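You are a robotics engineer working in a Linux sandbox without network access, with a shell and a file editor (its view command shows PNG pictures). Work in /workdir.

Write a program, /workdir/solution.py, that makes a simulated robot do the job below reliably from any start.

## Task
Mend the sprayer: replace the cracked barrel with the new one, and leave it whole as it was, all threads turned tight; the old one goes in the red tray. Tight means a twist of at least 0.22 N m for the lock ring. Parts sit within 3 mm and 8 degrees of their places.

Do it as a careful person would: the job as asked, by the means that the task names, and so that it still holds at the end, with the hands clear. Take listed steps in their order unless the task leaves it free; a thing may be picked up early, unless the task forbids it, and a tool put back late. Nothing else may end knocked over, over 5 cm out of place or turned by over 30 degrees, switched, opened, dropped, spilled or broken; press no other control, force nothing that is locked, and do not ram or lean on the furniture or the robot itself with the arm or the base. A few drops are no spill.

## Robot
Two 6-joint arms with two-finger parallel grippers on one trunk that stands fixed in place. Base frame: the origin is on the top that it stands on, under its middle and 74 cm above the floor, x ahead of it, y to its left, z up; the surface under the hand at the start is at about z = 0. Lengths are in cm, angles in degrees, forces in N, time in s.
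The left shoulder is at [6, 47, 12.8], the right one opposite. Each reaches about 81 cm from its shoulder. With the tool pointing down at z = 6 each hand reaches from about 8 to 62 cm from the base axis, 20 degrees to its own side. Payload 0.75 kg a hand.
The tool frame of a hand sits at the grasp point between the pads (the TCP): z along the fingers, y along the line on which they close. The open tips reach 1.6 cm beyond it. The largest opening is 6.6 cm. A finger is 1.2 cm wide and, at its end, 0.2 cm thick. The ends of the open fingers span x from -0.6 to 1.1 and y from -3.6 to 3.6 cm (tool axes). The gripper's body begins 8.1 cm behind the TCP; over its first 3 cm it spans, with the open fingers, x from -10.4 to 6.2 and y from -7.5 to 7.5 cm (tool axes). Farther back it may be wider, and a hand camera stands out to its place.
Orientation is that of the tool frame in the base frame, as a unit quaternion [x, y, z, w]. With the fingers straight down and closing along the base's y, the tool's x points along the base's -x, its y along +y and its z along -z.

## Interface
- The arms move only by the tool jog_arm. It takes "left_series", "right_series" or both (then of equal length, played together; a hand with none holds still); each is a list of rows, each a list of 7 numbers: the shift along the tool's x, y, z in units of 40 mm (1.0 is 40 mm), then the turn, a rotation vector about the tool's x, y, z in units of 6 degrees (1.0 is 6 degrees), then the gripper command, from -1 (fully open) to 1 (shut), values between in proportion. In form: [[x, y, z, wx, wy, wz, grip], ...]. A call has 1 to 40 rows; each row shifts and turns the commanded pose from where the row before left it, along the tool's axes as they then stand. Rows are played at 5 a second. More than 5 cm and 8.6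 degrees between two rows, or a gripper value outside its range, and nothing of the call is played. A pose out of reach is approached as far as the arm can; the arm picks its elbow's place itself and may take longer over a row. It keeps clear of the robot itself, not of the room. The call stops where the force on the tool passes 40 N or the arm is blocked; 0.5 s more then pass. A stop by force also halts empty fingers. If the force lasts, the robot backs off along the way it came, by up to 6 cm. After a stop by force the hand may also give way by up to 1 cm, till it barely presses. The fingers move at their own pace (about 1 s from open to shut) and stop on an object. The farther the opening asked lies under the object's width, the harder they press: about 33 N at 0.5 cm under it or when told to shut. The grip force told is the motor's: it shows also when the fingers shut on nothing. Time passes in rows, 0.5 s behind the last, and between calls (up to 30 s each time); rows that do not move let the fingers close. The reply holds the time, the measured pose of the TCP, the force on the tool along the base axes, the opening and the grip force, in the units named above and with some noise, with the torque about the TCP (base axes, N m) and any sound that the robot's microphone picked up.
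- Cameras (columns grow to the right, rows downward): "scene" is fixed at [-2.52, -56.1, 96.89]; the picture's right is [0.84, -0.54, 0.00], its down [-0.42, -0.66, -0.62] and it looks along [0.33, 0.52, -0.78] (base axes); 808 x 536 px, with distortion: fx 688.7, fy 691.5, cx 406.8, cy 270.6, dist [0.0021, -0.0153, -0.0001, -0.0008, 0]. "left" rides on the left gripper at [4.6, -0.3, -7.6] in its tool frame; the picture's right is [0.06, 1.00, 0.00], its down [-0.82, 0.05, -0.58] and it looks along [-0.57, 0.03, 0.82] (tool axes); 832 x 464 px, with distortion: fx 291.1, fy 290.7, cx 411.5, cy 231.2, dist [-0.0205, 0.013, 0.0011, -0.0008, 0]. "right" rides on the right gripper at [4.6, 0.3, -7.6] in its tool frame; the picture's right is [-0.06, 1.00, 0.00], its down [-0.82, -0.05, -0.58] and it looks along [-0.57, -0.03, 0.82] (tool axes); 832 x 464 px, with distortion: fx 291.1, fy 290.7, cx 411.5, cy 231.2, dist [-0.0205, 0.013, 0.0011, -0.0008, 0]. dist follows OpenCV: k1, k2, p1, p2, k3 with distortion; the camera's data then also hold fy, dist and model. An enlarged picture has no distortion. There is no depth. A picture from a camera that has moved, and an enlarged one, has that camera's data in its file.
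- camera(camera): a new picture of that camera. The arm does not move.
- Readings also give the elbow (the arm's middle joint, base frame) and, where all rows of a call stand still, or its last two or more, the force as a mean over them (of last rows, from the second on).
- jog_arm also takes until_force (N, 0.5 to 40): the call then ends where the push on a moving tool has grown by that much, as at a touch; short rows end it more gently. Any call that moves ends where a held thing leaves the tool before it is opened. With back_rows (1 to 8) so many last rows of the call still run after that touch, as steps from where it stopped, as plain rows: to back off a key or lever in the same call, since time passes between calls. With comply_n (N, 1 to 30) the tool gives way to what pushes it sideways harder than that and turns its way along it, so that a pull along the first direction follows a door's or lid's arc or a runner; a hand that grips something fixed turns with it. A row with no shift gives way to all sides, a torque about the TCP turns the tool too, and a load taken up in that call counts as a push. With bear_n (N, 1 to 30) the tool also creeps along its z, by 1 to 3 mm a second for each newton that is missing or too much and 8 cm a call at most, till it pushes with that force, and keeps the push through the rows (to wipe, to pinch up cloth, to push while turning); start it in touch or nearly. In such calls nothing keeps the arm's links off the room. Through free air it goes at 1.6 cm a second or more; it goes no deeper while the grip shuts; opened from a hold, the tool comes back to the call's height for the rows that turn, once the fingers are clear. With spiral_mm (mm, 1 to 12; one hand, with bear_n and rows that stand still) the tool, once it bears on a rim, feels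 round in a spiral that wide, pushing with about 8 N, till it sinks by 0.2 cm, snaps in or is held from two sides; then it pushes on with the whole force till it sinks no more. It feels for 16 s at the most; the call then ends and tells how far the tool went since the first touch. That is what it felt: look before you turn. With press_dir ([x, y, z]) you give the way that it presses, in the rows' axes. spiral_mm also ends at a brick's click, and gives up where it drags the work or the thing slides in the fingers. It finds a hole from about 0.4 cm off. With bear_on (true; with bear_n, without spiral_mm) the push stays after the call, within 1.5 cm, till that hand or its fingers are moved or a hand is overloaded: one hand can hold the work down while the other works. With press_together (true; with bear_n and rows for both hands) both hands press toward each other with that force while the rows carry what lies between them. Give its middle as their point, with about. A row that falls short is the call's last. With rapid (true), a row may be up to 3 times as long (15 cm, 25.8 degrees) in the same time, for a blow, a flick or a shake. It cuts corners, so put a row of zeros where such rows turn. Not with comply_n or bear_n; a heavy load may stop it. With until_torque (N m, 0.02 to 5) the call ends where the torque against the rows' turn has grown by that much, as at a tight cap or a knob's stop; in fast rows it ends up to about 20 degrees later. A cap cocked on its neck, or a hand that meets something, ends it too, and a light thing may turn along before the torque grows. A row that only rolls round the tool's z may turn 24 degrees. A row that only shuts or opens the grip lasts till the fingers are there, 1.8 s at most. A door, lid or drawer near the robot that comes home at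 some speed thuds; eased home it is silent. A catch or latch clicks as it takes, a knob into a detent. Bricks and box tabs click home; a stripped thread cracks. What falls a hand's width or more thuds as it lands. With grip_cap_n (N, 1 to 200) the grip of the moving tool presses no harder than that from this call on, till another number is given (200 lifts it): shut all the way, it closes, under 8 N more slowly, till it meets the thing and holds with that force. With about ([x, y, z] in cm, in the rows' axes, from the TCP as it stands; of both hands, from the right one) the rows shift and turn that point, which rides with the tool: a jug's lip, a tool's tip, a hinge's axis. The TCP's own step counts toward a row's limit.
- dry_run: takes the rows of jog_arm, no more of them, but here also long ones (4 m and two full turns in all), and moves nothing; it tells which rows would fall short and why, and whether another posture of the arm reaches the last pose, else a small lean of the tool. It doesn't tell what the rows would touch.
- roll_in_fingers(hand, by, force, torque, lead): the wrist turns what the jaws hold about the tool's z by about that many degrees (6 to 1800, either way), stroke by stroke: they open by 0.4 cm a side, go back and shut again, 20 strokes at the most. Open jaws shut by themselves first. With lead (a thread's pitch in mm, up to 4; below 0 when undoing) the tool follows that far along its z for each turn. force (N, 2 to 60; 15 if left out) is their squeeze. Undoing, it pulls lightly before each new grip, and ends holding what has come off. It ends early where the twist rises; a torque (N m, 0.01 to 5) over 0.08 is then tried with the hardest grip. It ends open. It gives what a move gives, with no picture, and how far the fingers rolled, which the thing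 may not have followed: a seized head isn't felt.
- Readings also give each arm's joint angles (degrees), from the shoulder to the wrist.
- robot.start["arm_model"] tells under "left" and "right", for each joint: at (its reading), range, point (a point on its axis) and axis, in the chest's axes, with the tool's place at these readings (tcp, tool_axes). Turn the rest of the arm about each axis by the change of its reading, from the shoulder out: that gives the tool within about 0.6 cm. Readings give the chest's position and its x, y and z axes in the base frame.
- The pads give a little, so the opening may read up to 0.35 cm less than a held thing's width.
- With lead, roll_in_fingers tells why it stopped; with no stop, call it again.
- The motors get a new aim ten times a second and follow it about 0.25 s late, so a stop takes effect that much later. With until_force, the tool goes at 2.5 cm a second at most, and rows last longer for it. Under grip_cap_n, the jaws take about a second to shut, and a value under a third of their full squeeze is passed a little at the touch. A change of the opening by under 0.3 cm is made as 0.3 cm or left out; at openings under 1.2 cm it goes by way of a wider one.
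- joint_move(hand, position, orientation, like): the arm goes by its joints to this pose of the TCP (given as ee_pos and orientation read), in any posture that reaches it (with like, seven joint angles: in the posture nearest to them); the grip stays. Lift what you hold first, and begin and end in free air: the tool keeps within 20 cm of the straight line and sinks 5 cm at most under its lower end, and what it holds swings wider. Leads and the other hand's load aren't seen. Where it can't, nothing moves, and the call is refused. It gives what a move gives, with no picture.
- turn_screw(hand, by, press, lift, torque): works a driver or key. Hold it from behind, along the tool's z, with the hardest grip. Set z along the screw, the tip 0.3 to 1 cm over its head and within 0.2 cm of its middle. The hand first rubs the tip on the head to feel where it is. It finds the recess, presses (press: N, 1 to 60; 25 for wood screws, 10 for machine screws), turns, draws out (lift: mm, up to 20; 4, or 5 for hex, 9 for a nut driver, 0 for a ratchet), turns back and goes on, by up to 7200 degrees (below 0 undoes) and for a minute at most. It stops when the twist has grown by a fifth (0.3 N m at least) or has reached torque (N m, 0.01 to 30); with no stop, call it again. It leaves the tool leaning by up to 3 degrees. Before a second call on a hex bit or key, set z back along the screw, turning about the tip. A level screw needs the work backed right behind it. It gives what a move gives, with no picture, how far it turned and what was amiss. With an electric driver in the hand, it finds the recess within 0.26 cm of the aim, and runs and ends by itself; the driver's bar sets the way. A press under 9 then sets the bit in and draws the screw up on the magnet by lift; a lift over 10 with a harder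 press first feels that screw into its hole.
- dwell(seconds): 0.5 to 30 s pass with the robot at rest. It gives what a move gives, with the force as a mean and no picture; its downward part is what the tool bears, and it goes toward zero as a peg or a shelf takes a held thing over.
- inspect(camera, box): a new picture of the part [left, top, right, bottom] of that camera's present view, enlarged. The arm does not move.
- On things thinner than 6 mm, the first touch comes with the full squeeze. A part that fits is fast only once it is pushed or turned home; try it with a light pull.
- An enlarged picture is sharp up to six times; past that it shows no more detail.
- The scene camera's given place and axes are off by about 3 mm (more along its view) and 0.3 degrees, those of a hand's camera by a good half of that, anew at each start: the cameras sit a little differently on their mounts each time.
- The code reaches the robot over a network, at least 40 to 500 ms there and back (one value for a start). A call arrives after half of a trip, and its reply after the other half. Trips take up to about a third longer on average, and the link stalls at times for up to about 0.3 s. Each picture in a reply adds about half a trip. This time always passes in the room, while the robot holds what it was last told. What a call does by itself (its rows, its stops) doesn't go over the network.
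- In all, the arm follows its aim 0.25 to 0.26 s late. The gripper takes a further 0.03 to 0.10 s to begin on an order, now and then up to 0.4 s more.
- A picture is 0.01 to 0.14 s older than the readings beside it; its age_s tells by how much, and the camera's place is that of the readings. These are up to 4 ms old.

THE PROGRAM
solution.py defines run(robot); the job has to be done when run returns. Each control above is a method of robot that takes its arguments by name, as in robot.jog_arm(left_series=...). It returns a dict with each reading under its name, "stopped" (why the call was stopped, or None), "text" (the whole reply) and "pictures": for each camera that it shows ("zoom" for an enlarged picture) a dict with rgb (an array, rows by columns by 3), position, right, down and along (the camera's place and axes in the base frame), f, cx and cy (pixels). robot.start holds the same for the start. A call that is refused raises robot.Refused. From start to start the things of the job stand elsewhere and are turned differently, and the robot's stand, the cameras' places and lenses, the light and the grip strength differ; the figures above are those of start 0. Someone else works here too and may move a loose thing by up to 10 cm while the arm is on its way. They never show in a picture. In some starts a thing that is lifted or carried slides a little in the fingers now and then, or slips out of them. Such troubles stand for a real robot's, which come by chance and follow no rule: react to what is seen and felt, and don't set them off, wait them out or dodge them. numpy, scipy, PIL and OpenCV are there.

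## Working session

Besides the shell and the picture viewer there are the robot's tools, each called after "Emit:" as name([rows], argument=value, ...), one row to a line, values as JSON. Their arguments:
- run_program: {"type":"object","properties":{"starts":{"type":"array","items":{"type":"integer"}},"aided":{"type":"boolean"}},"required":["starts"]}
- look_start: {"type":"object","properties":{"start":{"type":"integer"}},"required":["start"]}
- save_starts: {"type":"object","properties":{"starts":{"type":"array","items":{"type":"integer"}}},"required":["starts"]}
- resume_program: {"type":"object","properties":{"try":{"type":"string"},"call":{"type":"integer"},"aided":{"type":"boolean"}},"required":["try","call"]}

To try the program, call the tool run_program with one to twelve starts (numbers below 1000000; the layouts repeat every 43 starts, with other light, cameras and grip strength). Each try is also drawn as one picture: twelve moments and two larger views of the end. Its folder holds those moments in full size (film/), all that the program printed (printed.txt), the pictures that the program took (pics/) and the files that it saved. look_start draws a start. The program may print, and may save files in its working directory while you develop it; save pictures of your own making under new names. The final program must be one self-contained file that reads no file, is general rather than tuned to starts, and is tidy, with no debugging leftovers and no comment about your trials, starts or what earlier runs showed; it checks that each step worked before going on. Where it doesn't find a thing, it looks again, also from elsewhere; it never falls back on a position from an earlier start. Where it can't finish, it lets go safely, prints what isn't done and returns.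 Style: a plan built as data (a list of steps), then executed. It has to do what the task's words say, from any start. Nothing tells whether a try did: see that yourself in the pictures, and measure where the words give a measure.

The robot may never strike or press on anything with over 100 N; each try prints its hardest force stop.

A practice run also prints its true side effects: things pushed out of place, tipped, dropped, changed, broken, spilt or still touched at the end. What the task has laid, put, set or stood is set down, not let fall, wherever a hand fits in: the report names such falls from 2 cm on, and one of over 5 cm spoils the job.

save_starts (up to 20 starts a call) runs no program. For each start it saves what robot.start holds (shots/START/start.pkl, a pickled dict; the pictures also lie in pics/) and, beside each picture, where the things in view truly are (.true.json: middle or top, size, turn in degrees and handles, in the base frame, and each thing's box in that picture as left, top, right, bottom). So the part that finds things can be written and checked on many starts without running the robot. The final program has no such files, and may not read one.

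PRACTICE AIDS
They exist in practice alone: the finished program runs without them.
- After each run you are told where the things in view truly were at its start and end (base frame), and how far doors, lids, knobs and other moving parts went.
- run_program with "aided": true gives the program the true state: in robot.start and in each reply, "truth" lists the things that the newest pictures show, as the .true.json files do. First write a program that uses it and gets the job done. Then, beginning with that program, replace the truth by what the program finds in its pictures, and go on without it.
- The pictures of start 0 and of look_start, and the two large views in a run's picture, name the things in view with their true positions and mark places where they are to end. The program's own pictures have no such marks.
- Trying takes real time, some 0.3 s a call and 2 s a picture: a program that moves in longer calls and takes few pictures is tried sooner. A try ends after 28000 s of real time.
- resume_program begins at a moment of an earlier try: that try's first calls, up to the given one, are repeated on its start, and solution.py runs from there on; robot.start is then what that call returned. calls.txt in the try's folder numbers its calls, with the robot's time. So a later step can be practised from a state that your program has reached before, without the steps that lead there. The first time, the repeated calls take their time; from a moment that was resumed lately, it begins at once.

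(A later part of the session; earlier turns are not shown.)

```bash
cd /workdir; cat src/c_parts.py src/e_kin.py src/f_bench.py
```

```text
PAINTS = {  # tones (see View), counted from the table's
    "table": (0.0, 0.0, 0.0),
    "cream": (0.08, 0.05, -0.08),
    "frosted": (0.04, -0.02, -0.05),
    "black": (-0.47, 0.04, -0.02),
    "orange": (-0.06, 0.72, -0.38),
    "yellow": (0.0, 0.1, -1.0),
    "brass": (-0.16, 0.27, -0.8),
    "blue": (-0.28, -0.3, 0.42),
    "brown": (-0.33, 0.26, -0.36),
    "maroon": (-0.4, 0.3, 0.0),
    "dark blue": (-0.6, -0.2, 0.25),
    "dark brown": (-0.6, 0.2, -0.25),
    "red": (-0.18, 0.9, 0.0),
}
PAD = vec(0.15, 0, 0.8)  # where the fingers take a part, in the tool's axes
PAINT_NAMES = list(PAINTS)
PAINT_TONES = np.array(list(PAINTS.values()))


class Thing:
    """Something on the table. Its shape stands on the origin of its own frame."""

    def __init__(self, name, shape, paint, height, radius, yaws=(0,)):
        self.name, self.shape, self.paint, self.yaws = name, shape, paint, yaws
        self.height, self.radius, self.middle = height, radius, height / 2 * UP

    def ways_to_rest(self, x, y):
        return [standing(x, y, yaw) for yaw in self.yaws]


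class Part(Thing):
    """A round part of the pump. `seat` is the height of its foot in the sprayer, `mouth` that of
    the rim it goes past. `holds` gives, for each lean of the fingers from its axis, the height
    at which they take it. `width` is the opening read when it is held."""

    def __init__(self, name, shape, paint, height, seat, mouth, holds, width, squeeze):
        super().__init__(name, shape, paint, height, max(solid.ra for solid in shape))
        self.seat, self.mouth, self.holds, self.width, self.squeeze = seat, mouth, holds, width, squeeze
        ends = min(0.7 * self.radius, height / 2)
        self.balls = np.array([(0, 0, z, self.radius) for z in np.linspace(ends, height - ends, 4)])

    def grasp(self, lean=0, roll=0):
        """The tool's pose in the part's frame."""
        R = pointing(0, 90 - lean, roll)
        return Pose(self.holds[lean] * UP - R @ PAD, R)

    def resting(self, x, y, tilt=0.0, yaw=0.0):
        """On the table with its middle over (x, y): upright, lying (tilt 90) or upside down."""
        R = spin(yaw) @ turn([0, tilt, 0])
        level = (self.radius + self.width / 2) / 2 if abs(tilt) == 90 else self.height / 2
        return Pose(vec(x, y, level) - R @ self.middle, R)

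    def ways_to_rest(self, x, y):
        lying = [self.resting(x, y, 90, yaw) for yaw in np.arange(0, 360, 22.5)]
        return [self.resting(x, y), self.resting(x, y, 180)] + lying


def barrel(name, paint):
    shape = (lathe("maroon", (0, 1.33), (0.3, 1.33))
             + lathe(paint, (0.3, 1.44), (8.55, 1.44), (8.55, 1.95), (8.85, 1.95), (8.85, 1.5), (10.6, 1.5))
             + lathe("dark " + paint, (10.6, 1.1), (10.62, 1.1)))
    holds = {0: 10.1, 15: 10.25, 25: 10.35, 45: 5.0, 55: 5.2, 65: 5.5, 75: 5.8, 125: 5.0}
    return Part(name, shape, paint, 10.6, seat=7.3, mouth=15.8, holds=holds, width=2.75, squeeze=200)


OLD_BARREL = barrel("cracked barrel", "brown")
NEW_BARREL = barrel("new barrel", "blue")
RING = Part("lock ring", lathe("black", (0, 2.72), (1.8, 2.72), (1.8, 2.05), (2.6, 2.05)), "black", 2.6,
            seat=14.6, mouth=17.9, holds={0: 1.25, 35: 1.2, 55: 1.2, 125: 1.0, 145: 1.0},
            width=5.25, squeeze=200)
PLUNGER = Part("plunger",
               lathe("orange", (0, 1.05), (0.65, 1.05)) + lathe("cream", (0.65, 0.47), (7.1, 0.47))
               + lathe("orange", (7.1, 1.42), (8.65, 1.42), (9.0, 1.27)), "orange", 9.0,
               seat=10.9, mouth=17.9, holds={0: 8.2, 45: 8.0, 55: 8.0, 65: 8.0, 75: 8.0, 125: 7.9},
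               width=2.68, squeeze=200)
CUP = Part("dosing cup", lathe("frosted", (0, 2.5), (4.1, 2.19)), "frosted", 4.1,
           seat=16.5, mouth=19.9, holds={0: 1.9, 35: 2.0, 45: 2.0, 55: 2.0, 125: 2.0, 135: 2.0},
           width=4.65, squeeze=10)
ASSEMBLED = [OLD_BARREL, RING, PLUNGER, CUP]

# The sprayer's handle points along its x.
HANDLE_BAR = vec(8.85, 0.0, 9.3)
HANDLE = [
    Cone((2.6, 0, 13.55), (7.65, 0, 13.55), 0.8, 0.8, "black"),
    Cone((7.65, 0, 13.45), (8.75, 0, 12.25), 0.8, 0.8, "black"),
    Cone((8.85, 0, 6.0), (8.85, 0, 12.25), 0.8, 0.8, "black"),
]
BODY = (lathe("black", (0, 4.9), (0.65, 4.9))
        + lathe("cream", (0.65, 5.3), (9.4, 5.3), (10.6, 5.03), (11.6, 3.9), (12.5, 2.6))
        + lathe("black", (12.5, 2.83), (14.4, 2.83), (14.4, 2.1), (15.8, 2.1))
        + [Block((4.56, -0.7, 14.3), (7.86, 0.7, 14.76), "orange"),
           Cone((-2.6, 0, 13.55), (-7.6, 0, 13.55), 0.51, 0.51, "black"),
           Cone((-7.6, 0, 13.55), (-8.9, 0, 13.55), 0.64, 0.64, "brass"),
           Cone((-8.9, 0, 13.55), (-9.75, 0, 13.55), 0.64, 0.23, "brass"),
           Cone((0, -2.7, 13.5), (0, -3.5, 13.5), 0.45, 0.45, "yellow"),
           Cone((0, -3.5, 13.5), (0, -3.9, 13.5), 0.72, 0.72, "yellow")])
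SPRAYER = Thing("sprayer", BODY + HANDLE, "black", 24.0, 5.3, yaws=range(0, 360, 20))
TRAY = Thing("red tray",
             [Block((-5, -6, 0), (5, 6, 2.4), "red"), Block((-3.5, -7.5, 0), (3.5, 7.5, 2.4), "red")]
             + [Cone((x, y, 0), (x, y, 2.4), 1.5, 1.5, "red") for x in (-3.5, 3.5) for y in (-6, 6)],
             "red", 2.4, 5.0, yaws=range(0, 180, 15))
TRAY_FLOOR = 0.4
HANDLE_WIDTH = 1.4
THREAD_PITCH, THREAD_TURN = 0.3, 720


# ---------------------------------------------------------------- the robot's build

SHOULDERS = {"left": vec(6, 47, 12.8), "right": vec(6, -47, 12.8)}
MIRRORS = {"left": vec(-1, 1, 1, -1, 1, -1), "right": np.ones(6)}
UPPER_ARM, FOREARM, HAND, ELBOW_BEND = 30.59, 30.0, 19.98, 11.25
JOINT_LOW, JOINT_HIGH = vec(-120, -95, 26, -165, -98, -168), vec(120, 64, 165, 165, 120, 168)
OPEN = 6.6
CAMERA_PLACE = vec(4.6, 0, -7.6)

# Balls (x, y, z, radius) that cover the gripper, in its tool frame; a finger's y counts from its pad.
FINGER_BALLS = np.array([(0.1, 0.2, 1.1, 0.6), (0, 0.4, -0.2, 0.85), (0, 0.8, -1.8, 1.15),
                         (0, 1.3, -3.7, 1.6), (0, 2.0, -6.2, 2.2)])
PALM_BALLS = np.array([(4.4, 0, -8.8, 1.9), (-8.0, 0, -10.4, 3.0), (-4.5, 0, -11.5, 2.4), (0, 0, -14.0, 3.6),
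                       (0, 0, -18.0, 3.6)] + [(0, y, -10.4, 3.2) for y in (-4.8, 0, 4.8)])
# What a finger and its mount hide from the hand's camera.
FINGER_HULLS = [np.array([(0.7, 0, 1.6), (-0.6, 0, 1.6), (0.7, 0.2, 1.6), (1.45, 3.0, -3.6),
                          (-2.0, 0.5, -6.5), (-2.0, 3.0, -6.5)]),
                np.array([(1.85, 1.8, -3.8), (1.85, 6.5, -3.8), (-2.0, 1.8, -6.5), (-2.0, 7.0, -6.5)])]
# The edge of a finger as that camera sees it.
FINGER_EDGE = np.array([(1.18, 2.06, -1.0), (0.88, 0.05, 1.6), (-0.1, 0, 1.6), (-0.62, 0, -1.5)])
# The camera post between the arms, and the arms' feet.
TRUNK = [Cone((0, 0, 0), (0, 0, 9.5), 5.3, 4.2, "black"), Cone((0, 0, 8), (-16.5, 0, 56.5), 3.0, 3.0, "black"),
         Cone((-15.5, 0, 56), (-12.5, 0, 73), 4.0, 8.0, "black")]
for _foot in SHOULDERS.values():
    TRUNK += [Cone(_foot * (1, 1, 0), _foot * (1, 1, 0.7), 11.5, 5.0, "black"),
              Block(_foot * (1, 1, 0) - (21, 5.5, 0), _foot * (1, 1, 0) + (0, 5.5, 4.5), "black")]


def mount_error(view, opening):
    """How far a hand's camera sits off its given place, by where the dark fingers show in its view
    (taken in the tool's axes). None if they don't stand out."""
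    along = np.tile(np.diff(FINGER_EDGE, axis=0), (8, 1))
    points = np.tile(FINGER_EDGE[:-1], (8, 1)) + np.linspace(0.12, 0.88, 8).repeat(3)[:, None] * along + (0, opening / 2, 0)
    points, along = np.vstack([points, points * (1, -1, 1)]), np.vstack([along, along * (-1, 1, -1)])
    normals = unit(view.project(points + 0.01 * along) - view.project(points))[:, ::-1] * (-1, 1)
    error = np.zeros(3)
    for step, count, gap in ((0.15, 6, 3.0), (0.05, 3, 1.5), (0.015, 3, 1.0)):
        trials = error + step * np.array(list(itertools.product(range(-count, count + 1), repeat=3)))
        pixels = view.project(points - trials[:, None])
        steps = (view.sample(pixels + gap * normals) - view.sample(pixels - gap * normals))[..., 0]
        scores = np.sqrt(steps.clip(0)).mean(axis=1)
        error = trials[scores.argmax()]
    return error if scores.max() > 0.33 else None


def about(axis, angles):
    """Rotations about y (axis 1) or z (axis 2), one for each angle."""
    i, j = (axis + 1) % 3, (axis + 2) % 3
    R = np.tile(np.eye(3), (len(angles), 1, 1))
    R[:, i, i] = R[:, j, j] = np.cos(np.radians(angles))
    R[:, j, i] = np.sin(np.radians(angles))
    R[:, i, j] = -R[:, j, i]
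    return R


def links(side, postures):
    """Top of the upper arm, elbow, wrist, TCP and tool axes for rows of six joint angles."""
    q = np.atleast_2d(postures).T
    swung = about(2, q[0])
    top = SHOULDERS[side] + UPPER_ARM * (swung @ about(1, q[1]))[:, :, 2]
    elbow = SHOULDERS[side] + UPPER_ARM * (swung @ about(1, q[1] + ELBOW_BEND))[:, :, 2]
    forearm = swung @ about(1, q[1] + q[2])
    wrist = elbow + FOREARM * forearm[:, :, 2]
    axes = forearm @ about(2, q[3]) @ about(1, q[4]) @ about(2, q[5])
    return top, elbow, wrist, wrist + HAND * axes[:, :, 2], axes


def tool_at(side, posture):
    tcp, axes = links(side, posture)[3:]
    return Pose(tcp[0], axes[0])


def posture_for(side, tool, near=None):
    """Joint angles that reach a pose, or None. Of the wrist's two ways it takes the one
    with the forearm rolled least, or the one nearest to `near`."""
    wrist = tool.p - HAND * tool.axis - SHOULDERS[side]
    cosine = (wrist @ wrist - UPPER_ARM ** 2 - FOREARM ** 2) / (2 * UPPER_ARM * FOREARM)
    if abs(cosine) > 1:
        return None
    bend = np.arccos(cosine)
    lean = (np.arctan2(length(wrist[:2]), wrist[2])
            - np.arctan2(FOREARM * np.sin(bend), UPPER_ARM + FOREARM * np.cos(bend)))
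    arm = vec(bearing(wrist), np.degrees(lean) - ELBOW_BEND, np.degrees(bend) + ELBOW_BEND)
    M = (spin(arm[0]) @ turn([0, arm[1] + arm[2], 0])).T @ tool.R
    hand = vec(bearing(M[:, 2]), np.degrees(np.arccos(np.clip(M[2, 2], -1, 1))), bearing(M[2] * (-1, 1, 0)))
    if abs(wrap(hand[0] - (0 if near is None else near[3]))) > 90:
        hand = wrap(hand * (1, -1, 1) + (180, 0, 180))
    posture = np.r_[arm, hand]
    return posture if (posture > JOINT_LOW).all() and (posture < JOINT_HIGH).all() else None


def postures_for(side, tools):
    """The postures through a row of poses, or None if one is out of reach or near the wrist's dead point."""
    postures = []
    for tool in tools:
        posture = posture_for(side, tool, postures[-1] if postures else None)
        if posture is None or abs(posture[4]) < 18 or postures and posture[4] * postures[0][4] < 0:
            return None
        postures.append(posture)
    return np.array(postures)


def strain(postures):
    """How near a row of postures comes to the joints' limits, and how twisted it is."""
    margins = np.minimum(postures - JOINT_LOW, JOINT_HIGH - postures)
    return float(((15 - margins).clip(0).sum(axis=1) / 10 + np.abs(postures[:, 3:6:2]).sum(axis=1) / 300).max())


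def lifted(side, posture, height, drawn_in):
    """A posture with the hand at least so high, and drawn toward the shoulder as far as that takes."""
    tool = tool_at(side, posture)
    inward = unit((SHOULDERS[side] - tool.p) * (1, 1, 0))
    for distance in range(drawn_in, 32, 2):
        found = posture_for(side, tool.raised(max(0, height - tool.p[2])).shifted(distance * inward), posture)
        if found is not None:
            return found
    return posture


def along_corners(corners):
    """Postures on the straight lines from each corner to the next, about 2 cm of the tool's way apart."""
    return np.vstack([np.linspace(a, b, int(np.abs((b - a) / (2.5, 2.5, 3, 6, 6, 10)).max()) + 2)
                      for a, b in zip(corners, corners[1:])])


def arm_balls(side, postures, opening, load=()):
    """Balls that cover the arm in each posture: the fingers first, then the load, then the rest."""
    top, elbow, wrist, tcp, axes = links(side, postures)
    finger = FINGER_BALLS + (0, opening / 2, 0, 0)
    local = np.vstack([finger, finger * (1, -1, 1, 1), np.reshape(load, (-1, 4)), PALM_BALLS])
    hand = tcp[:, None] + local[:, :3] @ axes.transpose(0, 2, 1)
    shares = np.linspace(0, 1, 7)[None, :, None]
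    forearm = wrist[:, None] + shares * (elbow - wrist)[:, None]
    upper = top[:, None] + shares * (SHOULDERS[side] - top)[:, None]
    centres = np.concatenate([hand, forearm, upper], axis=1)
    radii = np.r_[local[:, 3], 3.6, 4.4, 4.4, 3.8, 3.8, 4.4, 5.4, 4.6, [3.6] * 6]
    return np.concatenate([centres, np.broadcast_to(radii[:, None], centres.shape[:2] + (1,))], axis=2)


# ---------------------------------------------------------------- what is known of the table

CORNER = vec(-10, -75, 0)
GRID = CORNER + np.stack(np.meshgrid(np.arange(86), np.arange(151), [0], indexing="ij"), axis=-1)[:, :, 0]
GRID_X, GRID_Y = GRID[..., 0], GRID[..., 1]
TABLE_TOP = (GRID_X > -7) & (GRID_X < 61) & (GRID_Y > -68)
UNSEEN, BARE, CLUTTER, WHITE = range(4)
GROUND_HEIGHTS = vec(2.5, 0.0, 4.4, 9.0)
LEAFLET_SLOPE, LEAFLET_HEIGHT, HEADROOM = 1.8, 27.5, 42


def cells(points):
    """Indices of the grid cells under some points."""
    at = np.rint(np.asarray(points)[..., :2] - CORNER[:2]).astype(int)
    return at[..., 0].clip(0, GRID.shape[0] - 1), at[..., 1].clip(0, GRID.shape[1] - 1)


def best(fits, count=1):
    return sorted(fits, key=lambda fit: -fit.merit)[:count]


class Bench:
    """The places of the things of the job, the heights of the parts `fitted` in the sprayer, and a map
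    of whatever else is on the table. Behind `back`, past the farthest thing, leaflets may lean."""

    def __init__(self):
        self.places = {}
        self.fitted = {part: part.seat for part in ASSEMBLED}
        self.charts = {"scene": np.zeros(GRID_X.shape, int), "hand": np.zeros(GRID_X.shape, int)}
        self.back = 35.0
        self.redraw()

    def shape(self, thing):
        if thing is SPRAYER:
            return SPRAYER.shape + [solid.raised(height) for part, height in self.fitted.items() for solid in part.shape]
        return thing.shape

    def placed(self, *but):
        return [(self.shape(thing), pose) for thing, pose in self.places.items() if thing not in but]

    def note(self, thing, pose):
        self.places[thing] = pose
        far = pose(thing.middle)[0] + thing.radius + 2.5
        if far > self.back + 0.5:
            self.back = far
            self.redraw()

    def open_ground(self, view):
        """The cells that a view shows from high enough, with no known thing before them."""
        rays = unit(GRID - view.pose.p)
        covered = np.isfinite(cast(self.placed() + [(TRUNK, Pose())], view.pose.p, rays.reshape(-1, 3))[0])
        covered = ndimage.binary_dilation(covered.reshape(GRID_X.shape), np.ones((3, 3)), 2)
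        return view.shows(GRID) & (rays[..., 2] < -0.45) & ~covered

    def table_tone(self, view):
        """The tones of the bare table in a view, or None if too little of it shows."""
        middle = self.open_ground(view) & TABLE_TOP & (GRID_X < self.back) & (GRID_Y > -30)
        return np.median(view.sample(view.project(GRID))[middle], axis=0) if middle.sum() > 80 else None

    def chart(self, view, source):
        table = self.table_tone(view)
        if table is None:
            return
        bright, red, blue = np.moveaxis(cv2.medianBlur(view.sample(view.project(GRID)) - table, 3), -1, 0)
        tint = np.hypot(red, blue)
        white = (tint < 0.25) & (bright > 0.02) & (bright + 2 * red > 0.11)
        bare = (tint < 0.06) & (bright > -0.3) & ~white
        solid = ndimage.binary_opening(~bare, np.ones((2, 2)))
        seen = self.open_ground(view)
        self.charts[source][seen] = np.where(solid, np.where(white, WHITE, CLUTTER), BARE)[seen]
        self.redraw()

    def redraw(self):
        self.ground = np.where(self.charts["scene"] != UNSEEN, self.charts["scene"], self.charts["hand"])
        self.ground[(self.ground == WHITE) & (GRID_X > self.back)] = CLUTTER
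        heights = np.maximum(GROUND_HEIGHTS[self.ground], (LEAFLET_SLOPE * (GRID_X - self.back)).clip(0, LEAFLET_HEIGHT))
        heights[~TABLE_TOP & (GRID_X > 0)] = HEADROOM
        self.room = ndimage.distance_transform_edt(np.arange(HEADROOM) + 0.5 > heights[..., None]) - 0.5
        usable = TABLE_TOP & (GRID_X <= self.back)
        self.bare_within = ndimage.distance_transform_edt(usable & (self.ground == BARE))
        self.free_within = ndimage.distance_transform_edt(usable & (self.ground <= BARE))

    def distances(self, points, but=()):
        """How far each point is from the known things and the robot's trunk."""
        flat = points.reshape(-1, 3)
        each = [distance_to(shape, pose, flat) for shape, pose in self.placed(*but) + [(TRUNK, Pose())]]
        return np.min(each, axis=0).reshape(points.shape[:-1])

    def room_at(self, points):
        """How far each point is from the table and from what is only charted."""
        at = np.moveaxis(points - CORNER - 0.5 * UP, -1, 0)
        return np.minimum(ndimage.map_coordinates(self.room, at, order=1, mode="nearest"), points[..., 2])

    def hunt(self, view, thing):
        """Search a whole view for a thing: where its colour shows, in every way that it can rest."""
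        shape, others, table = self.shape(thing), self.placed(thing), self.table_tone(view)
        if table is None:
            return Fit(Pose())
        paint, spots = vec(*PAINTS[thing.paint]), []
        for height in {thing.ways_to_rest(0, 0)[k](thing.middle)[2] for k in (0, -1)}:
            tones = view.sample(view.project(GRID + height * UP)) - table
            alike = np.linalg.norm((tones - paint) * (0.7, 1, 1), axis=2) < 0.1 + 0.35 * length(paint)
            alike &= np.linalg.norm(tones - cv2.blur(tones, (25, 25)), axis=2) > 0.08
            alike &= view.shows(GRID + height * UP) & TABLE_TOP & (GRID_X < 54)
            mass = cv2.GaussianBlur(alike.astype(np.float32), (0, 0), 2.0)
            peaks = np.argwhere((mass == ndimage.maximum_filter(mass, 5)) & (mass > 0.07))
            spots += [(mass[i, j], height, GRID[i, j]) for i, j in peaks]

        def trial(pose):
            edges = Edges(view, shape, pose, others, step=0.6)
            if len(edges) < 10:
                return Fit(pose)
            return Fit(pose, edges.best_shift(view, 4.0 * view.scale(pose(thing.middle)))[1], edges.share)

        choices = [[pose for pose in thing.ways_to_rest(*spot[:2]) if abs(pose(thing.middle)[2] - height) < 0.1]
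                   for _, height, spot in sorted(spots, key=lambda case: -case[0])[:40]]
        choices.sort(key=lambda poses: -max(trial(pose).merit for pose in poses[::5]))
        trials = best([trial(pose) for poses in choices[:6] for pose in poses], 6)
        fits = [fit_outline(view, shape, fit.pose, fit.pose(thing.middle), (4, 0.4, 1.5, 15), 4.0, others)
                for fit in trials]
        return best(fits + [Fit(Pose())])[0]
```

```bash
cd /workdir; awk '/STEP 8/,0' runs/018_start1/printed.txt | cut -c1-230 | head -120
```

```text
157  317.4  === STEP 8 put in the new barrel real 544 s
157  317.4  look_for new barrel
157  317.4  bring new barrel
157  317.4  pick_up L new barrel <[16.01 24.78 -0.28] y-60 t0.0> <[ 0.15  0.   10.9 ] y180 t180.0>
158  320.3   travel L <[16.08 24.65 17.62] y120 t180.0> off [ 0.    0.37 -0.29] 0.8 q [-65. -21. 122.   0.  80.  -6.]
159  320.3   locate new barrel q0.83 s1.00 [16.05 24.88  5.14] y-59.6 t0.4 TRUE [15.5, 24.5, 5.3] y165 t0
161  324.2   settle L 1 calls off [-0.06  0.05  0.13] 0.2
162  324.2   locate new barrel q0.73 s1.00 [16.1  24.89  5.21] y-59.6 t0.1 TRUE [15.5, 24.5, 5.3] y165 t0
164  327.6   settle L 1 calls off [ 0.   -0.01 -0.03] 0.3
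165  329.2   shut L [200] None [16.15 24.76 10.64] w2.77 F[0.  0.  5.5] tw-0.02 q6 -6.2
166  331.2  insert new barrel
167  334.9   travel L <[25.24 11.33 29.17] y115 t179.8> off [-0.1   0.39  0.89] 0.9 q [-61.  10.  63.  -0. 106.   3.]
168  334.9   locate sprayer q0.98 s0.64 [25.13 11.3   7.93] y-67.6 t0.1 TRUE [24.4, 10.8, 7.9] y-67 t0
168  334.9   hold q0.65 s0.83 /10 foot [-1.86  0.46 10.27] axis [ 12.71  -2.73 -55.81] mid [25.67 11.11 24.96] TRUE [24.3, 11.2, 24.6] y160 t1 h 19.79
170  338.7   settle L 2 calls off [-0.03 -0.22 -0.14] 0.5
171  338.7   locate sprayer q0.87 s0.62 [25.08 11.25  8.01] y-67.5 t0.4 TRUE [24.4, 10.8, 7.9] y-67 t0
171  338.7   hold q0.74 s0.85 /10 foot [ 0.11 -0.11 10.74] axis [  0.15   0.93 -57.29] mid [24.43 11.88 22.67] TRUE [23.7, 11.3, 22.7] y161 t14 h 17.40
174  343.8   settle L 3 calls off [0.04 0.07 0.1 ] 0.2
176  349.7   bear L [4.00 4.00] 2.08 [25.17 11.44 25.23] w2.77 F[ 4.7 -8.3 10. ] tw-0.01 q6 1.1
177  354.5   bear L [4.00 4.00] -0.00 [25.13 11.55 25.23] w2.77 F[-2.6  4.7 -2. ] tw0.01 q6 1.1
178  371.9      NOTE jog_arm ['the left tool went since the first touch: [-0.52, 0.32, -0.57]']
178  371.9   bear L [5.00 1.00] spiral 4 0.58 [24.6  11.84 24.65] w2.77 F[  7.6 -10.2   8.2] tw0.06 q6 0.8
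180  377.8   bear L [4.00 4.00] 0.03 [24.47 12.04 24.6 ] w2.77 F[ 4.2 -4.2 12.6] tw0.02 q6 0.8
181  394.8      NOTE jog_arm ['the left tool went since the first touch: [0.03, 0.31, -0.38]']
181  394.8   bear L [5.00 1.00] spiral 7 0.39 [24.49 12.31 24.21] w2.77 F[-6.5  4.6  4.9] tw0.17 q6 1.9
183  400.6   bear L [4.00 4.00] -0.01 [24.57 12.23 24.21] w2.77 F[-1.9 -4.5 17.2] tw0.11 q6 2.2
184  400.6   locate sprayer q0.96 s0.61 [24.97 11.36  7.9 ] y-67.8 t0.4 TRUE [24.3, 10.9, 7.9] y-67 t0
184  400.6   hold q0.74 s0.69 /10 foot [-0.24  0.05 10.66] axis [  2.18  -0.16 -57.26] mid [24.73 12.01 18.85] TRUE [24.0, 11.4, 18.9] y162 t6 h 13.57
186  405.2   travel L <[25.12 11.41 28.96] y117 t177.8> off [ 0.18  0.03 -0.48] 0.7 q [-61.  13.  62.  -0. 108.   2.]
187  405.2    hunt sprayer q0.43 s0.41 <[56.88 12.12  0.05] y20 t1.8> 3.5s
187  405.2   locate sprayer q0.45 s0.60 [25.8  12.06  9.08] y-63.7 t3.6 TRUE [24.0, 11.9, 12.1] y-68 t8
187  405.2   TROUBLE the left hand's camera doesn't find the sprayer
put in the new barrel: the left hand's camera doesn't find the sprayer
187  405.2  recover
189  410.9   park L
190  413.2       NOTE jog_arm ['stops so far: 1, the hardest at 40 N', 'stopped in row 3 (left hand): the force on the tool passed its limit at 40 N (the readings are from after the stop); the commanded pose is now the measured on
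190  413.2     TROUBLE the left arm was stopped: stopped in row 3 (left hand): the force on the tool passed its limit at 40 N (the readings are from after the stop); the commanded pose is now the measured one
put in the new barrel: the left arm was stopped: stopped in row 3 (left hand): the force on the tool passed its limit at 40 N (the readings are from after the stop); the commanded pose is now the measured one
190  413.2  recover
191  414.8     NOTE jog_arm ['stops so far: 1, the hardest at 40 N']
192  414.8   park L
193  417.6       NOTE jog_arm ['stops so far: 2, the hardest at 40 N', 'stopped in row 6 (left hand): the force on the tool passed its limit at 40 N (the readings are from after the stop); the commanded pose is now the measured on
193  417.6     TROUBLE the left arm was stopped: stopped in row 6 (left hand): the force on the tool passed its limit at 40 N (the readings are from after the stop); the commanded pose is now the measured one
put in the new barrel: the left arm was stopped: stopped in row 6 (left hand): the force on the tool passed its limit at 40 N (the readings are from after the stop); the commanded pose is now the measured one
193  417.6  recover
194  418.6     NOTE jog_arm ['stops so far: 2, the hardest at 40 N']
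195  418.6   park L
196  422.2       NOTE jog_arm ['stops so far: 2, the hardest at 40 N', 'stopped in row 7 (left hand): the held thing left the tool; the commanded pose is now the measured one']
196  422.2     TROUBLE the left arm was stopped: stopped in row 7 (left hand): the held thing left the tool; the commanded pose is now the measured one
put in the new barrel: the left arm was stopped: stopped in row 7 (left hand): the held thing left the tool; the commanded pose is now the measured one
196  422.2  recover
197  424.0      NOTE jog_arm ['stops so far: 2, the hardest at 40 N']
197  424.0   open L [] None [17.54 24.2  25.81] w6.59 F[-1.5  3.8 -2. ] tw0.09 q6 0.1
197  424.0  === STEP 8 put in the new barrel real 653 s
197  424.0  look_for new barrel
198  426.0      NOTE jog_arm ['stops so far: 2, the hardest at 40 N']
198  426.0   travel L <[25.05 11.38 24.2 ] y115 t179.6> off [-0.25  0.03  0.14] 0.4 q [-62.   9.  76.  -0.  96.   3.]
199  426.0    hunt sprayer q0.37 s0.63 <[25.07 16.75  0.17] y-80 t1.5> 3.3s
199  426.0   locate sprayer q0.37 s0.63 [24.93 16.51  8.06] y-79.6 t1.5 TRUE [23.2, 12.0, 9.3] y-73 t30
199  426.0   TROUBLE the left hand's camera doesn't find the sprayer
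put in the new barrel: the left hand's camera doesn't find the sprayer
199  426.0  give_up
199  426.0   recover
200  431.2       NOTE jog_arm ['stops so far: 2, the hardest at 40 N']
200  431.2    open L [] None [24.88 11.3  24.34] w6.59 F[-3.4  6.5 -1.8] tw0.01 q6 2.7
200  431.2   let_go_of_sprayer
201  432.6       NOTE jog_arm ['stops so far: 2, the hardest at 40 N']
201  432.6    open R [5.00] None [25.26  5.46 14.31] w4.97 F[0.3 0.  1.5] tw0.01 q6 24.8
202  435.1      NOTE jog_arm ['stops so far: 2, the hardest at 40 N']
203  438.3      NOTE jog_arm ['stops so far: 2, the hardest at 40 N']
203  438.3   travel L <[29. 47. 33.] y180 t180.0> off [ 0.44  0.36 -0.38] 0.9 q [  1. -21.  92.  -1. 109.   2.]
204  444.7      NOTE jog_arm ['stops so far: 2, the hardest at 40 N']
204  444.7   travel R <[ 29. -47.  33.] y180 t180.0> off [ 0.07 -0.33 -0.57] 1.5 q [ -2. -21.  93.   1. 109.  -2.]
not done: put in the new barrel; put on the lock ring; turn the lock ring tight; put in the plunger; put on the dosing cup; slide the sprayer back; see that the cracked barrel is still in the tray; take the hands clear
204  444.7  END real 673 s cpu 32 s
```

```bash
cd /workdir; for s in 4 5; do echo "######## $s"; awk '/STEP 8/,0' runs/018_start$s/printed.txt | grep -v 'stops so far: [0-9], the hardest at [0-9]* N.\]' | cut -c1-200 | head -42; done; cat dev/fits.py
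```

```text
######## 4
152  276.4  === STEP 8 put in the new barrel real 516 s
152  276.4  look_for new barrel
152  276.4  bring new barrel
152  276.4  pick_up L new barrel <[23.77 23.17  0.11] y180 t0.0> <[ 0.15  0.   10.9 ] y180 t180.0>
153  281.1   travel L <[23.62 23.17 18.01] y-0 t180.0> off [-0.2   0.1  -0.01] 0.7 q [-54. -11. 112.   0.  80. 126.]
154  281.1   locate new barrel q0.89 s1.00 [23.97 22.96  4.92] y179.7 t1.7 TRUE [24.4, 23.7, 5.3] y-133 t0
156  284.3   settle L 1 calls off [-0.    0.03  0.16] 0.2
157  284.3   locate new barrel q0.73 s1.00 [23.98 22.95  4.92] y179.7 t1.1 TRUE [24.4, 23.7, 5.3] y-133 t0
159  286.9   settle L 1 calls off [ 0.03 -0.02 -0.1 ] 0.4
160  288.3   shut L [200] None [23.87 22.9  10.37] w3.68 F[ 1.1 -2.7  8.1] tw0.04 q6 126.2
161  290.1   open L [5.75] None [23.87 22.9  10.36] w5.77 F[ 2.9 -3.5  1.7] tw0.05 q6 126.2
162  291.3   settle L 1 calls off [ 0.   -0.02 -0.06] 0.2
163  292.7   shut L [200] None [23.84 22.83 10.83] w2.78 F[ 1.2 -0.7  0.6] tw0.00 q6 126.1
164  294.2  insert new barrel
165  299.1   travel L <[13.76  6.18 29.08] y104 t179.6> off [0.03 0.32 0.6 ] 1.0 q [-80.  12.  60.   1. 106.  -3.]
166  299.1   locate sprayer q0.96 s0.61 [13.92  6.15  7.79] y-67.3 t0.3 TRUE [14.3, 6.7, 7.9] y-68 t0
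166  299.1   hold q0.62 s0.89 /10 foot [ 0.3   0.02 11.34] axis [ -0.43   0.25 -57.3 ] mid [13.89  6.69 23.64] TRUE [14.3, 7.2, 23.9] y-31 t1 h 18.45
167  301.0   settle L 1 calls off [0.05 0.01 0.07] 0.3
168  301.0   locate sprayer q0.97 s0.60 [13.9   6.16  7.78] y-67.4 t0.3 TRUE [14.3, 6.7, 7.9] y-68 t0
168  301.0   hold q0.62 s0.90 /10 foot [ 0.29  0.04 11.37] axis [ -0.48  -0.02 -57.3 ] mid [13.89  6.24 22.82] TRUE [14.3, 6.8, 23.1] y-31 t1 h 17.64
170  303.9   settle L 2 calls off [ 0.05 -0.04 -0.14] 0.3
172  309.2   bear L [4.00 4.00] 2.04 [13.81  6.22 25.56] w2.78 F[  1.8 -11.3  10.7] tw0.04 q6 -3.7
173  313.8   bear L [4.00 4.00] -0.00 [13.8   6.29 25.56] w2.78 F[-0.3  2.5  0.8] tw-0.00 q6 -3.7
174  331.0      NOTE jog_arm ['the left tool went since the first touch: [0.02, -0.26, -0.56]']
174  331.0   bear L [5.00 1.00] spiral 4 0.55 [13.79  6.04 25.01] w2.78 F[ 3.6 -9.3 13.1] tw-0.14 q6 -5.0
176  336.3   bear L [4.00 4.00] 0.02 [13.69  6.36 24.95] w2.78 F[2.7 2.8 7. ] tw-0.04 q6 -5.6
177  353.3      NOTE jog_arm ['the left tool went since the first touch: [-0.34, 0.44, -0.64]']
177  353.3   bear L [5.00 1.00] spiral 7 0.65 [13.34  6.8  24.31] w2.78 F[-0.8 -7.4  7.1] tw0.19 q6 -7.6
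179  358.6   bear L [4.00 4.00] 0.03 [13.35  6.87 24.27] w2.78 F[-0.1 -7.9 16.9] tw0.12 q6 -7.1
180  358.6   locate sprayer q0.90 s0.61 [13.63  6.23  7.79] y-67.0 t0.5 TRUE [14.0, 6.7, 7.9] y-67 t0
180  358.6   hold q0.72 s0.69 /10 foot [-0.4   0.03 11.05] axis [  3.35  -0.09 -57.2 ] mid [13.44  6.54 18.52] TRUE [13.9, 7.2, 18.8] y-28 t5 h 13.35
182  362.9      NOTE jog_arm ['stops so far: 1, the hardest at 40 N', 'stopped in row 3 (left hand): the force on the tool passed its limit at 40 N (the readings are from after the stop); the commande
182  362.9    TROUBLE the left arm was stopped: stopped in row 3 (left hand): the force on the tool passed its limit at 40 N (the readings are from after the stop); the commanded pose is now the measu
put in the new barrel: the left arm was stopped: stopped in row 3 (left hand): the force on the tool passed its limit at 40 N (the readings are from after the stop); the commanded pose is now the meas
182  362.9  recover
184  364.1   park L
185  366.3       NOTE jog_arm ['stops so far: 2, the hardest at 40 N', 'stopped in row 6 (left hand): the force on the tool passed its limit at 40 N (the readings are from after the stop); the command
185  366.3     TROUBLE the left arm was stopped: stopped in row 6 (left hand): the force on the tool passed its limit at 40 N (the readings are from after the stop); the commanded pose is now the meas
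put in the new barrel: the left arm was stopped: stopped in row 6 (left hand): the force on the tool passed its limit at 40 N (the readings are from after the stop); the commanded pose is now the meas
185  366.3  recover
187  367.0   park L
188  370.3       NOTE jog_arm ['stops so far: 2, the hardest at 40 N', 'stopped in row 9 (left hand): the held thing left the tool; the commanded pose is now the measured one']
######## 5
150  298.5  === STEP 8 put in the new barrel real 517 s
150  298.5  look_for new barrel
150  298.5  bring new barrel
150  298.5  pick_up L new barrel <[ 9.75 10.48  0.28] y-120 t0.0> <[ 0.15  0.   10.9 ] y180 t180.0>
151  302.8   travel L <[ 9.67 10.35 18.18] y60 t180.0> off [ 0.19  0.57 -0.38] 1.2 q [-84.   2.  97.  -0.  82.  36.]
152  302.8   locate new barrel q0.92 s1.00 [ 9.58 10.52  5.06] y-119.8 t0.4 TRUE [9.7, 10.5, 5.3] y16 t0
154  306.4   settle L 1 calls off [-0.01  0.   -0.03] 0.3
155  306.4   locate new barrel q0.78 s1.00 [ 9.62 10.57  5.06] y-119.8 t0.2 TRUE [9.7, 10.5, 5.3] y16 t0
157  309.5   settle L 1 calls off [-0.02  0.03 -0.01] 0.0
158  311.0   shut L [200] None [ 9.48 10.43 10.57] w2.77 F[-0.4 -5.1  7.1] tw0.02 q6 35.8
159  312.9  insert new barrel
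160  317.0   travel L <[26.81 12.53 29.1 ] y134 t179.5> off [0.08 0.59 0.75] 1.3 q [-58.   9.  65.  -2. 105. -13.]
161  317.0   locate sprayer q0.97 s0.60 [26.58 12.29  7.82] y-71.9 t0.3 TRUE [26.6, 12.2, 7.9] y-72 t0
161  317.0   hold q0.62 s0.88 /10 foot [ 0.28  0.1  10.76] axis [ -0.26  -0.73 -57.29] mid [26.66 13.18 24.38] TRUE [26.6, 13.0, 24.6] y91 t0 h 19.16
162  319.4   settle L 1 calls off [0.02 0.04 0.02] 0.4
163  319.4   locate sprayer q0.97 s0.60 [26.59 12.3   7.81] y-71.9 t0.3 TRUE [26.6, 12.2, 7.9] y-72 t0
163  319.4   hold q0.60 s0.88 /10 foot [ 0.29  0.15 10.8 ] axis [ -0.33  -0.99 -57.29] mid [26.6  12.52 22.8 ] TRUE [26.5, 12.4, 23.0] y91 t0 h 17.59
165  322.6   settle L 2 calls off [-0.08  0.01 -0.06] 0.1
167  328.3   bear L [4.00 4.00] 1.33 [26.64 12.47 25.86] w2.77 F[ 4.8 -8.3  7.9] tw0.05 q6 -12.8
168  333.0   bear L [4.00 4.00] -0.01 [26.61 12.55 25.87] w2.77 F[ 3.3 -6.6 12.8] tw0.05 q6 -12.9
169  339.4      NOTE jog_arm ['the left tool went since the first touch: [-0.17, 0.19, -0.8]', 'stopped in row 5 (left hand): it sank and bears again, or is held from two sides; the commanded pose is 
169  339.4   bear L [5.00 1.00] spiral 4 0.83 [26.46 12.73 25.04] w2.77 F[-0.4 -0.7  0.5] tw-0.00 q6 -13.1
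171  345.1   bear L [4.00 4.00] 0.01 [26.48 12.74 25.02] w2.77 F[-3.6  4.4 -0.7] tw0.06 q6 -13.2
172  362.4      NOTE jog_arm ['the left tool went since the first touch: [-0.3, 0.19, -0.76]']
172  362.4   bear L [5.00 1.00] spiral 7 0.75 [26.19 12.94 24.28] w2.77 F[ 1.2 -3.9 18.2] tw0.03 q6 -12.5
174  367.9   bear L [4.00 4.00] 0.01 [26.24 12.94 24.08] w2.77 F[ 0.2 -5.  15.7] tw-0.06 q6 -12.4
175  367.9   locate sprayer q0.95 s0.48 [25.97 12.42  7.78] y-70.5 t0.2 TRUE [25.9, 12.3, 7.9] y-71 t0
175  367.9   hold q0.63 s0.69 /10 foot [ 1.33 -0.05 11.3 ] axis [ -7.75   0.45 -56.77] mid [25.92 12.85 18.01] TRUE [26.0, 12.6, 18.9] y89 t3 h 12.84
177  372.6   travel L <[25.78 12.72 29.56] y136 t172.1> off [ 0.32 -0.83 -1.91] 3.3 q [-61.   7.  72.   2.  97. -16.]
178  372.6    hunt sprayer q0.38 s0.68 <[27.36  2.93  0.15] y-58 t0.6> 3.4s
178  372.6   locate sprayer q0.46 s0.54 [26.48 11.99  9.07] y-68.3 t2.0 TRUE [25.8, 12.9, 11.3] y-70 t8
178  372.6   TROUBLE the left hand's camera doesn't find the sprayer
put in the new barrel: the left hand's camera doesn't find the sprayer
178  372.6  recover
180  378.2   park L
181  382.2    travel L <[ 7.96 13.21 15.38] y90 t172.2> off [ 0.32 -0.16  0.79] 1.7 q [-87.  -8. 112.   1.  67.   2.]
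182  382.2    hold q0.78 s0.88 /10 foot [ 1.65 -0.17 10.94] axis [ -8.78   0.44 -56.62] mid [ 8.31 13.   10.4 ] TRUE [8.4, 12.9, 10.6] y44 t1 h 5.19
182  382.2    set_down L <[ 8. 13.  0.] y-90 t0.0>
183  384.8     settle L 1 calls off [-0.08 -0.01  0.02] 0.2
185  389.8     bear L [3.00 3.50] 1.17 [ 8.05 12.99 10.86] w2.77 F[0.1 0.3 8.7] tw-0.07 q6 3.6
186  392.9     bear L [3.00 2.52] 0.00 [ 8.05 12.99 10.86] w2.77 F[-0.3  0.6  5.6] tw-0.07 q6 3.6
187  394.2     open L [5.75] None [ 8.   13.06 10.77] w5.78 F[-0.1 -1.5  4.1] tw-0.07 q6 3.7
"""fits.py RUN [call numbers...] [-full] -> tmp/a.png overlays of the fits"""
from load import *
RESUME=None;UPTO=None
exec(open('/workdir/dev/tail.py').read()); fit_outline=_fo; Bench.hunt=_hunt
def rundir(n):
    n=str(n).split('.'); return glob.glob('/workdir/runs/%03d_start%s'%(int(n[0]),n[1] if n[1:] else '*'))[0]
def calls(n): return {c[0]:c for c in pickle.load(open(rundir(n)+'/calls.pkl','rb'))}
def fits(n): return _loads(open(rundir(n)+'/fits.pkl','rb').read())
def picture(C,k):
    p=dict(list(C[k][3]['pictures'].values())[0]); p['rgb']=cv2.imdecode(p['rgb'],1); return p
def view_of(C,f):
    v=View(picture(C,f['n'])); v.pose=f['cam']; b=cv2.imdecode(f['blocked'],0).astype(np.float32); b[b==255]=1e3; v.blocked_at=b; return v
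if __name__=='__main__':
    n=sys.argv[1]; ks=[int(a) for a in sys.argv[2:] if a[0]!='-']; C=calls(n); ims=[];labels=[]
    full='-full' in sys.argv; W=660 if full or '-big' in sys.argv else 400
    for f in fits(n):
        if ks and f['n'] not in ks: continue
        ims.append(draw(view_of(C,f),[(f['shape'],f['fit'].pose)],crop=not full,size=W,others=f['others'])); labels.append('%d q%.2f s%.2f'%(f['n'],f['fit'].quality,f['fit'].share))
    sheet(ims,'/workdir/tmp/a.png',min(len(ims),3 if W>400 else 5),W,labels); print(len(ims))
```

```bash
cd /workdir; for s in 6 7 8 10; do echo "######## $s"; awk '/STEP 8/,/STEP 9/' runs/018_start$s/printed.txt | awk '/ insert /,0' | cut -c1-190 ; done
```

```text
######## 6
158  311.4  insert new barrel
159  315.8   travel L <[12.48  6.46 29.04] y103 t179.1> off [-0.06  0.15  0.56] 1.2 q [-82.  11.  62.   2. 106.  -4.]
160  315.8   locate sprayer q0.98 s0.59 [12.81  6.24  7.79] y-84.9 t0.8 TRUE [13.8, 7.2, 7.9] y-85 t0
160  315.8   hold q0.66 s0.89 /10 foot [ 0.18 -0.01 10.95] axis [  0.17   0.16 -57.3 ] mid [12.57  6.74 23.95] TRUE [13.8, 7.6, 24.1] y153 t2 h 18.77
161  318.2   settle L 1 calls off [ 0.06 -0.04 -0.01] 0.3
162  318.2   locate sprayer q0.98 s0.59 [12.79  6.29  7.8 ] y-85.0 t0.8 TRUE [13.8, 7.2, 7.9] y-85 t0
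162  318.2   hold q0.62 s0.89 /10 foot [ 0.2  -0.01 10.97] axis [  0.15   0.1  -57.3 ] mid [12.72  6.47 22.76] TRUE [13.9, 7.3, 22.9] y154 t0 h 17.56
164  321.5   settle L 2 calls off [-0.03  0.04 -0.13] 0.0
166  327.2   bear L [4.00 4.00] 4.47 [12.68  6.33 22.67] w2.78 F[  1.1 -13.6   4.7] tw-0.00 q6 -4.5
167  332.0   bear L [4.00 4.00] 3.96 [12.86  6.3  18.71] w2.80 F[-0.1 -5.7  4.8] tw0.04 q6 -4.7
168  334.5   bear L [4.00 1.96] 0.61 [12.91  6.26 18.1 ] w2.78 F[-1.2 -2.2  5.8] tw0.03 q6 -4.8
169  334.5   locate sprayer q0.80 s0.75 [12.85  6.34  7.76] y-85.9 t0.7 TRUE [14.0, 7.2, 7.9] y-85 t0
169  334.5   hold q0.68 s0.58 /10 foot [ 0.49  0.21 10.72] axis [ -0.75  -1.49 -57.28] mid [12.94  6.53 12.67] TRUE [14.1, 7.3, 12.6] y154 t0 h 7.51
170  336.8  open L [] None [13.32  6.33 18.09] w6.59 F[-0.3 -0.4  2.3] tw0.02 q6 -4.8
172  339.0  locate sprayer q0.87 s0.91 [12.92  6.28  7.75] y-86.0 t0.3 TRUE [14.0, 7.2, 7.9] y-85 t0
172  339.0  seated new barrel True q0.79 s0.75 <[12.98  6.62  7.42] y-86 t0.9> [-0.13  0.06  0.28] TRUE [14.1, 7.3, 12.6] y154 t0
done: put in the new barrel
172  339.0  === STEP 9 put on the lock ring real 563 s
######## 7
157  272.6  insert new barrel
158  277.0   travel L <[20.32  8.79 29.16] y114 t179.7> off [-0.45  0.53  1.05] 1.5 q [-70.  10.  63.   1. 106.  -4.]
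159  277.0   locate sprayer q0.98 s0.64 [20.16  8.73  7.87] y-84.4 t0.2 TRUE [19.5, 8.5, 7.9] y-84 t0
159  277.0   hold q0.64 s0.87 /10 foot [ 0.21  0.17 10.79] axis [ -0.35  -0.5  -57.3 ] mid [20.03  9.44 24.71] TRUE [19.3, 9.2, 24.8] y43 t2 h 19.44
160  279.1   settle L 1 calls off [ 0.25 -0.1  -0.08] 0.3
161  279.1   locate sprayer q0.97 s0.59 [20.19  8.74  7.89] y-84.4 t0.2 TRUE [19.5, 8.5, 7.9] y-84 t0
161  279.1   hold q0.62 s0.85 /10 foot [ 0.16  0.12 10.75] axis [ -0.31   0.   -57.3 ] mid [20.48  8.75 22.83] TRUE [19.8, 8.5, 22.9] y43 t1 h 17.55
163  281.9   settle L 2 calls off [-0.04  0.03 -0.11] 0.4
165  287.2   bear L [4.00 4.00] 1.77 [20.08  8.86 25.22] w2.80 F[ 1.7 -5.4  5.5] tw0.02 q6 -4.2
166  291.8   bear L [4.00 4.00] 0.04 [20.08  8.93 25.19] w2.80 F[ 1.4 -4.9 11.8] tw-0.00 q6 -4.3
167  303.2      NOTE jog_arm ['the left tool went since the first touch: [0.16, -0.09, -7.22]', 'stopped in row 5 (left hand): it sank and bears again, or is held from two sides; the command
167  303.2   bear L [5.00 1.00] spiral 4 7.23 [20.22  8.79 17.96] w2.80 F[0.5 0.6 0.1] tw-0.04 q6 -3.7
169  305.8   bear L [4.00 1.38] 0.01 [20.24  8.69 17.97] w2.80 F[ 3.  -6.4 10.1] tw0.04 q6 -3.7
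170  305.8   locate sprayer q0.85 s0.64 [20.19  8.71  7.85] y-84.7 t0.2 TRUE [19.5, 8.5, 7.9] y-84 t0
170  305.8   hold q0.70 s0.55 /10 foot [ 0.52  0.27 10.47] axis [ -1.54  -1.23 -57.27] mid [20.27  8.89 12.78] TRUE [19.5, 8.6, 12.6] y41 t0 h 7.53
171  308.6  open L [] None [20.25  8.71 17.93] w6.56 F[-0.6 -0.2 -0.4] tw-0.02 q6 -3.7
173  310.6  locate sprayer q0.83 s0.90 [20.23  8.67  7.87] y-84.9 t0.7 TRUE [19.6, 8.5, 7.9] y-85 t0
173  310.6  seated new barrel True q0.85 s0.77 <[20.47  8.96  7.57] y-85 t2.0> [-0.12  0.1   0.3 ] TRUE [19.5, 8.7, 12.6] y39 t0
done: put in the new barrel
173  310.6  === STEP 9 put on the lock ring real 554 s
######## 8
158  324.4  insert new barrel
159  329.2   travel L <[21.02  8.16 29.15] y117 t179.7> off [-0.31  0.15  0.33] 1.4 q [-70.  13.  60.   1. 107.  -7.]
160  329.2   locate sprayer q0.97 s0.59 [21.06  8.07  7.87] y-81.3 t0.3 TRUE [21.4, 8.4, 7.9] y-82 t0
160  329.2   hold q0.60 s0.85 /10 foot [ 0.13  0.01 10.76] axis [ -0.58   0.07 -57.3 ] mid [20.81  8.39 24.02] TRUE [21.2, 8.8, 24.1] y-168 t1 h 18.75
162  332.7   settle L 2 calls off [ 0.02  0.01 -0.02] 0.2
163  332.7   locate sprayer q0.96 s0.59 [21.05  8.06  7.87] y-81.3 t0.2 TRUE [21.4, 8.4, 7.9] y-82 t0
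163  332.7   hold q0.62 s0.88 /10 foot [ 0.15 -0.02 10.73] axis [ -0.57  -0.17 -57.3 ] mid [20.94  8.27 22.89] TRUE [21.3, 8.7, 23.0] y-168 t0 h 17.63
164  335.0   settle L 1 calls off [-0.03  0.01  0.04] 0.3
166  340.7   bear L [4.00 4.00] 4.50 [21.11  8.13 22.62] w2.76 F[  4.6 -12.6   5.7] tw-0.01 q6 -5.8
167  345.4   bear L [4.00 4.00] 4.21 [21.12  8.09 18.41] w2.76 F[ 2.3 -9.3  3.6] tw0.02 q6 -5.9
168  348.0   bear L [4.00 1.90] 0.44 [21.09  8.11 17.97] w2.76 F[ 0.9 -7.5  7.1] tw0.02 q6 -5.9
169  348.0   locate sprayer q0.86 s0.62 [21.    8.01  7.84] y-81.6 t0.3 TRUE [21.5, 8.4, 7.9] y-82 t0
169  348.0   hold q0.72 s0.57 /10 foot [ 0.13  0.18 10.48] axis [  0.55  -1.17 -57.29] mid [21.11  8.14 12.79] TRUE [21.5, 8.5, 12.6] y-167 t1 h 7.55
170  350.4  open L [] None [21.53  8.21 17.92] w6.56 F[ 1.8 -4.5  3. ] tw0.02 q6 -5.9
172  352.5  locate sprayer q0.80 s0.90 [21.05  8.05  7.85] y-81.8 t0.1 TRUE [21.5, 8.4, 7.9] y-82 t0
172  352.5  seated new barrel True q0.80 s0.78 <[21.3   8.39  7.54] y-82 t1.7> [-0.13  0.14  0.29] TRUE [21.5, 8.6, 12.6] y-167 t0
done: put in the new barrel
172  352.5  === STEP 9 put on the lock ring real 602 s
######## 10
155  265.1  insert new barrel
156  269.8   travel L <[19.97  8.29 29.1 ] y109 t179.4> off [-0.11  0.26  0.23] 1.4 q [-71.  13.  61.   2. 107.   0.]
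157  269.8   locate sprayer q0.98 s0.60 [20.16  8.44  7.87] y-66.3 t0.6 TRUE [20.7, 9.0, 7.9] y-67 t0
157  269.8   hold q0.61 s0.87 /10 foot [ 0.17 -0.08 10.73] axis [ -0.11   0.76 -57.29] mid [19.95  8.8  23.9 ] TRUE [20.6, 9.5, 24.0] y-64 t1 h 18.63
158  271.7   settle L 1 calls off [-0.01 -0.21  0.12] 0.4
159  271.7   locate sprayer q0.97 s0.61 [20.17  8.39  7.83] y-66.3 t0.5 TRUE [20.7, 9.0, 7.9] y-67 t0
159  271.7   hold q0.65 s0.88 /10 foot [ 0.1   0.   10.81] axis [  0.25  -0.02 -57.3 ] mid [20.03  8.21 22.92] TRUE [20.7, 8.9, 23.0] y-65 t1 h 17.69
161  275.0   settle L 2 calls off [ 0.03  0.06 -0.19] 0.3
163  280.4   bear L [4.00 4.00] 4.36 [20.31  8.31 23.18] w2.81 F[  4.4 -14.2   5.3] tw0.00 q6 0.9
164  285.0   bear L [4.00 4.00] 4.03 [20.39  8.35 19.15] w2.81 F[  2.3 -10.3   4.5] tw0.01 q6 0.7
165  287.4   bear L [4.00 1.95] 1.15 [20.37  8.37 18.  ] w2.81 F[ 0.8 -8.7  8.6] tw-0.00 q6 0.7
166  289.2   bear L [4.00 1.23] 0.01 [20.37  8.37 17.99] w2.81 F[ 0.5 -5.5  7.4] tw0.02 q6 0.6
167  289.2   locate sprayer q0.87 s0.69 [20.3   8.47  7.82] y-66.9 t0.4 TRUE [20.8, 9.1, 8.0] y-67 t1
167  289.2   hold q0.69 s0.56 /10 foot [ 0.64  0.24 10.5 ] axis [ -1.77  -1.11 -57.26] mid [20.4   8.67 12.77] TRUE [20.9, 9.2, 12.7] y-62 t1 h 7.54
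168  291.1  open L [] None [20.84  8.57 17.96] w6.59 F[ 1.6 -3.6  4.2] tw-0.01 q6 0.4
170  293.1  locate sprayer q0.78 s0.90 [20.21  8.46  7.8 ] y-66.6 t0.3 TRUE [20.7, 9.1, 7.9] y-67 t0
170  293.1  seated new barrel True q0.80 s0.76 <[20.45  8.73  7.6 ] y-67 t2.0> [-0.07  0.18  0.4 ] TRUE [20.8, 9.2, 12.6] y-62 t0
done: put in the new barrel
170  293.1  === STEP 9 put on the lock ring real 527 s
```

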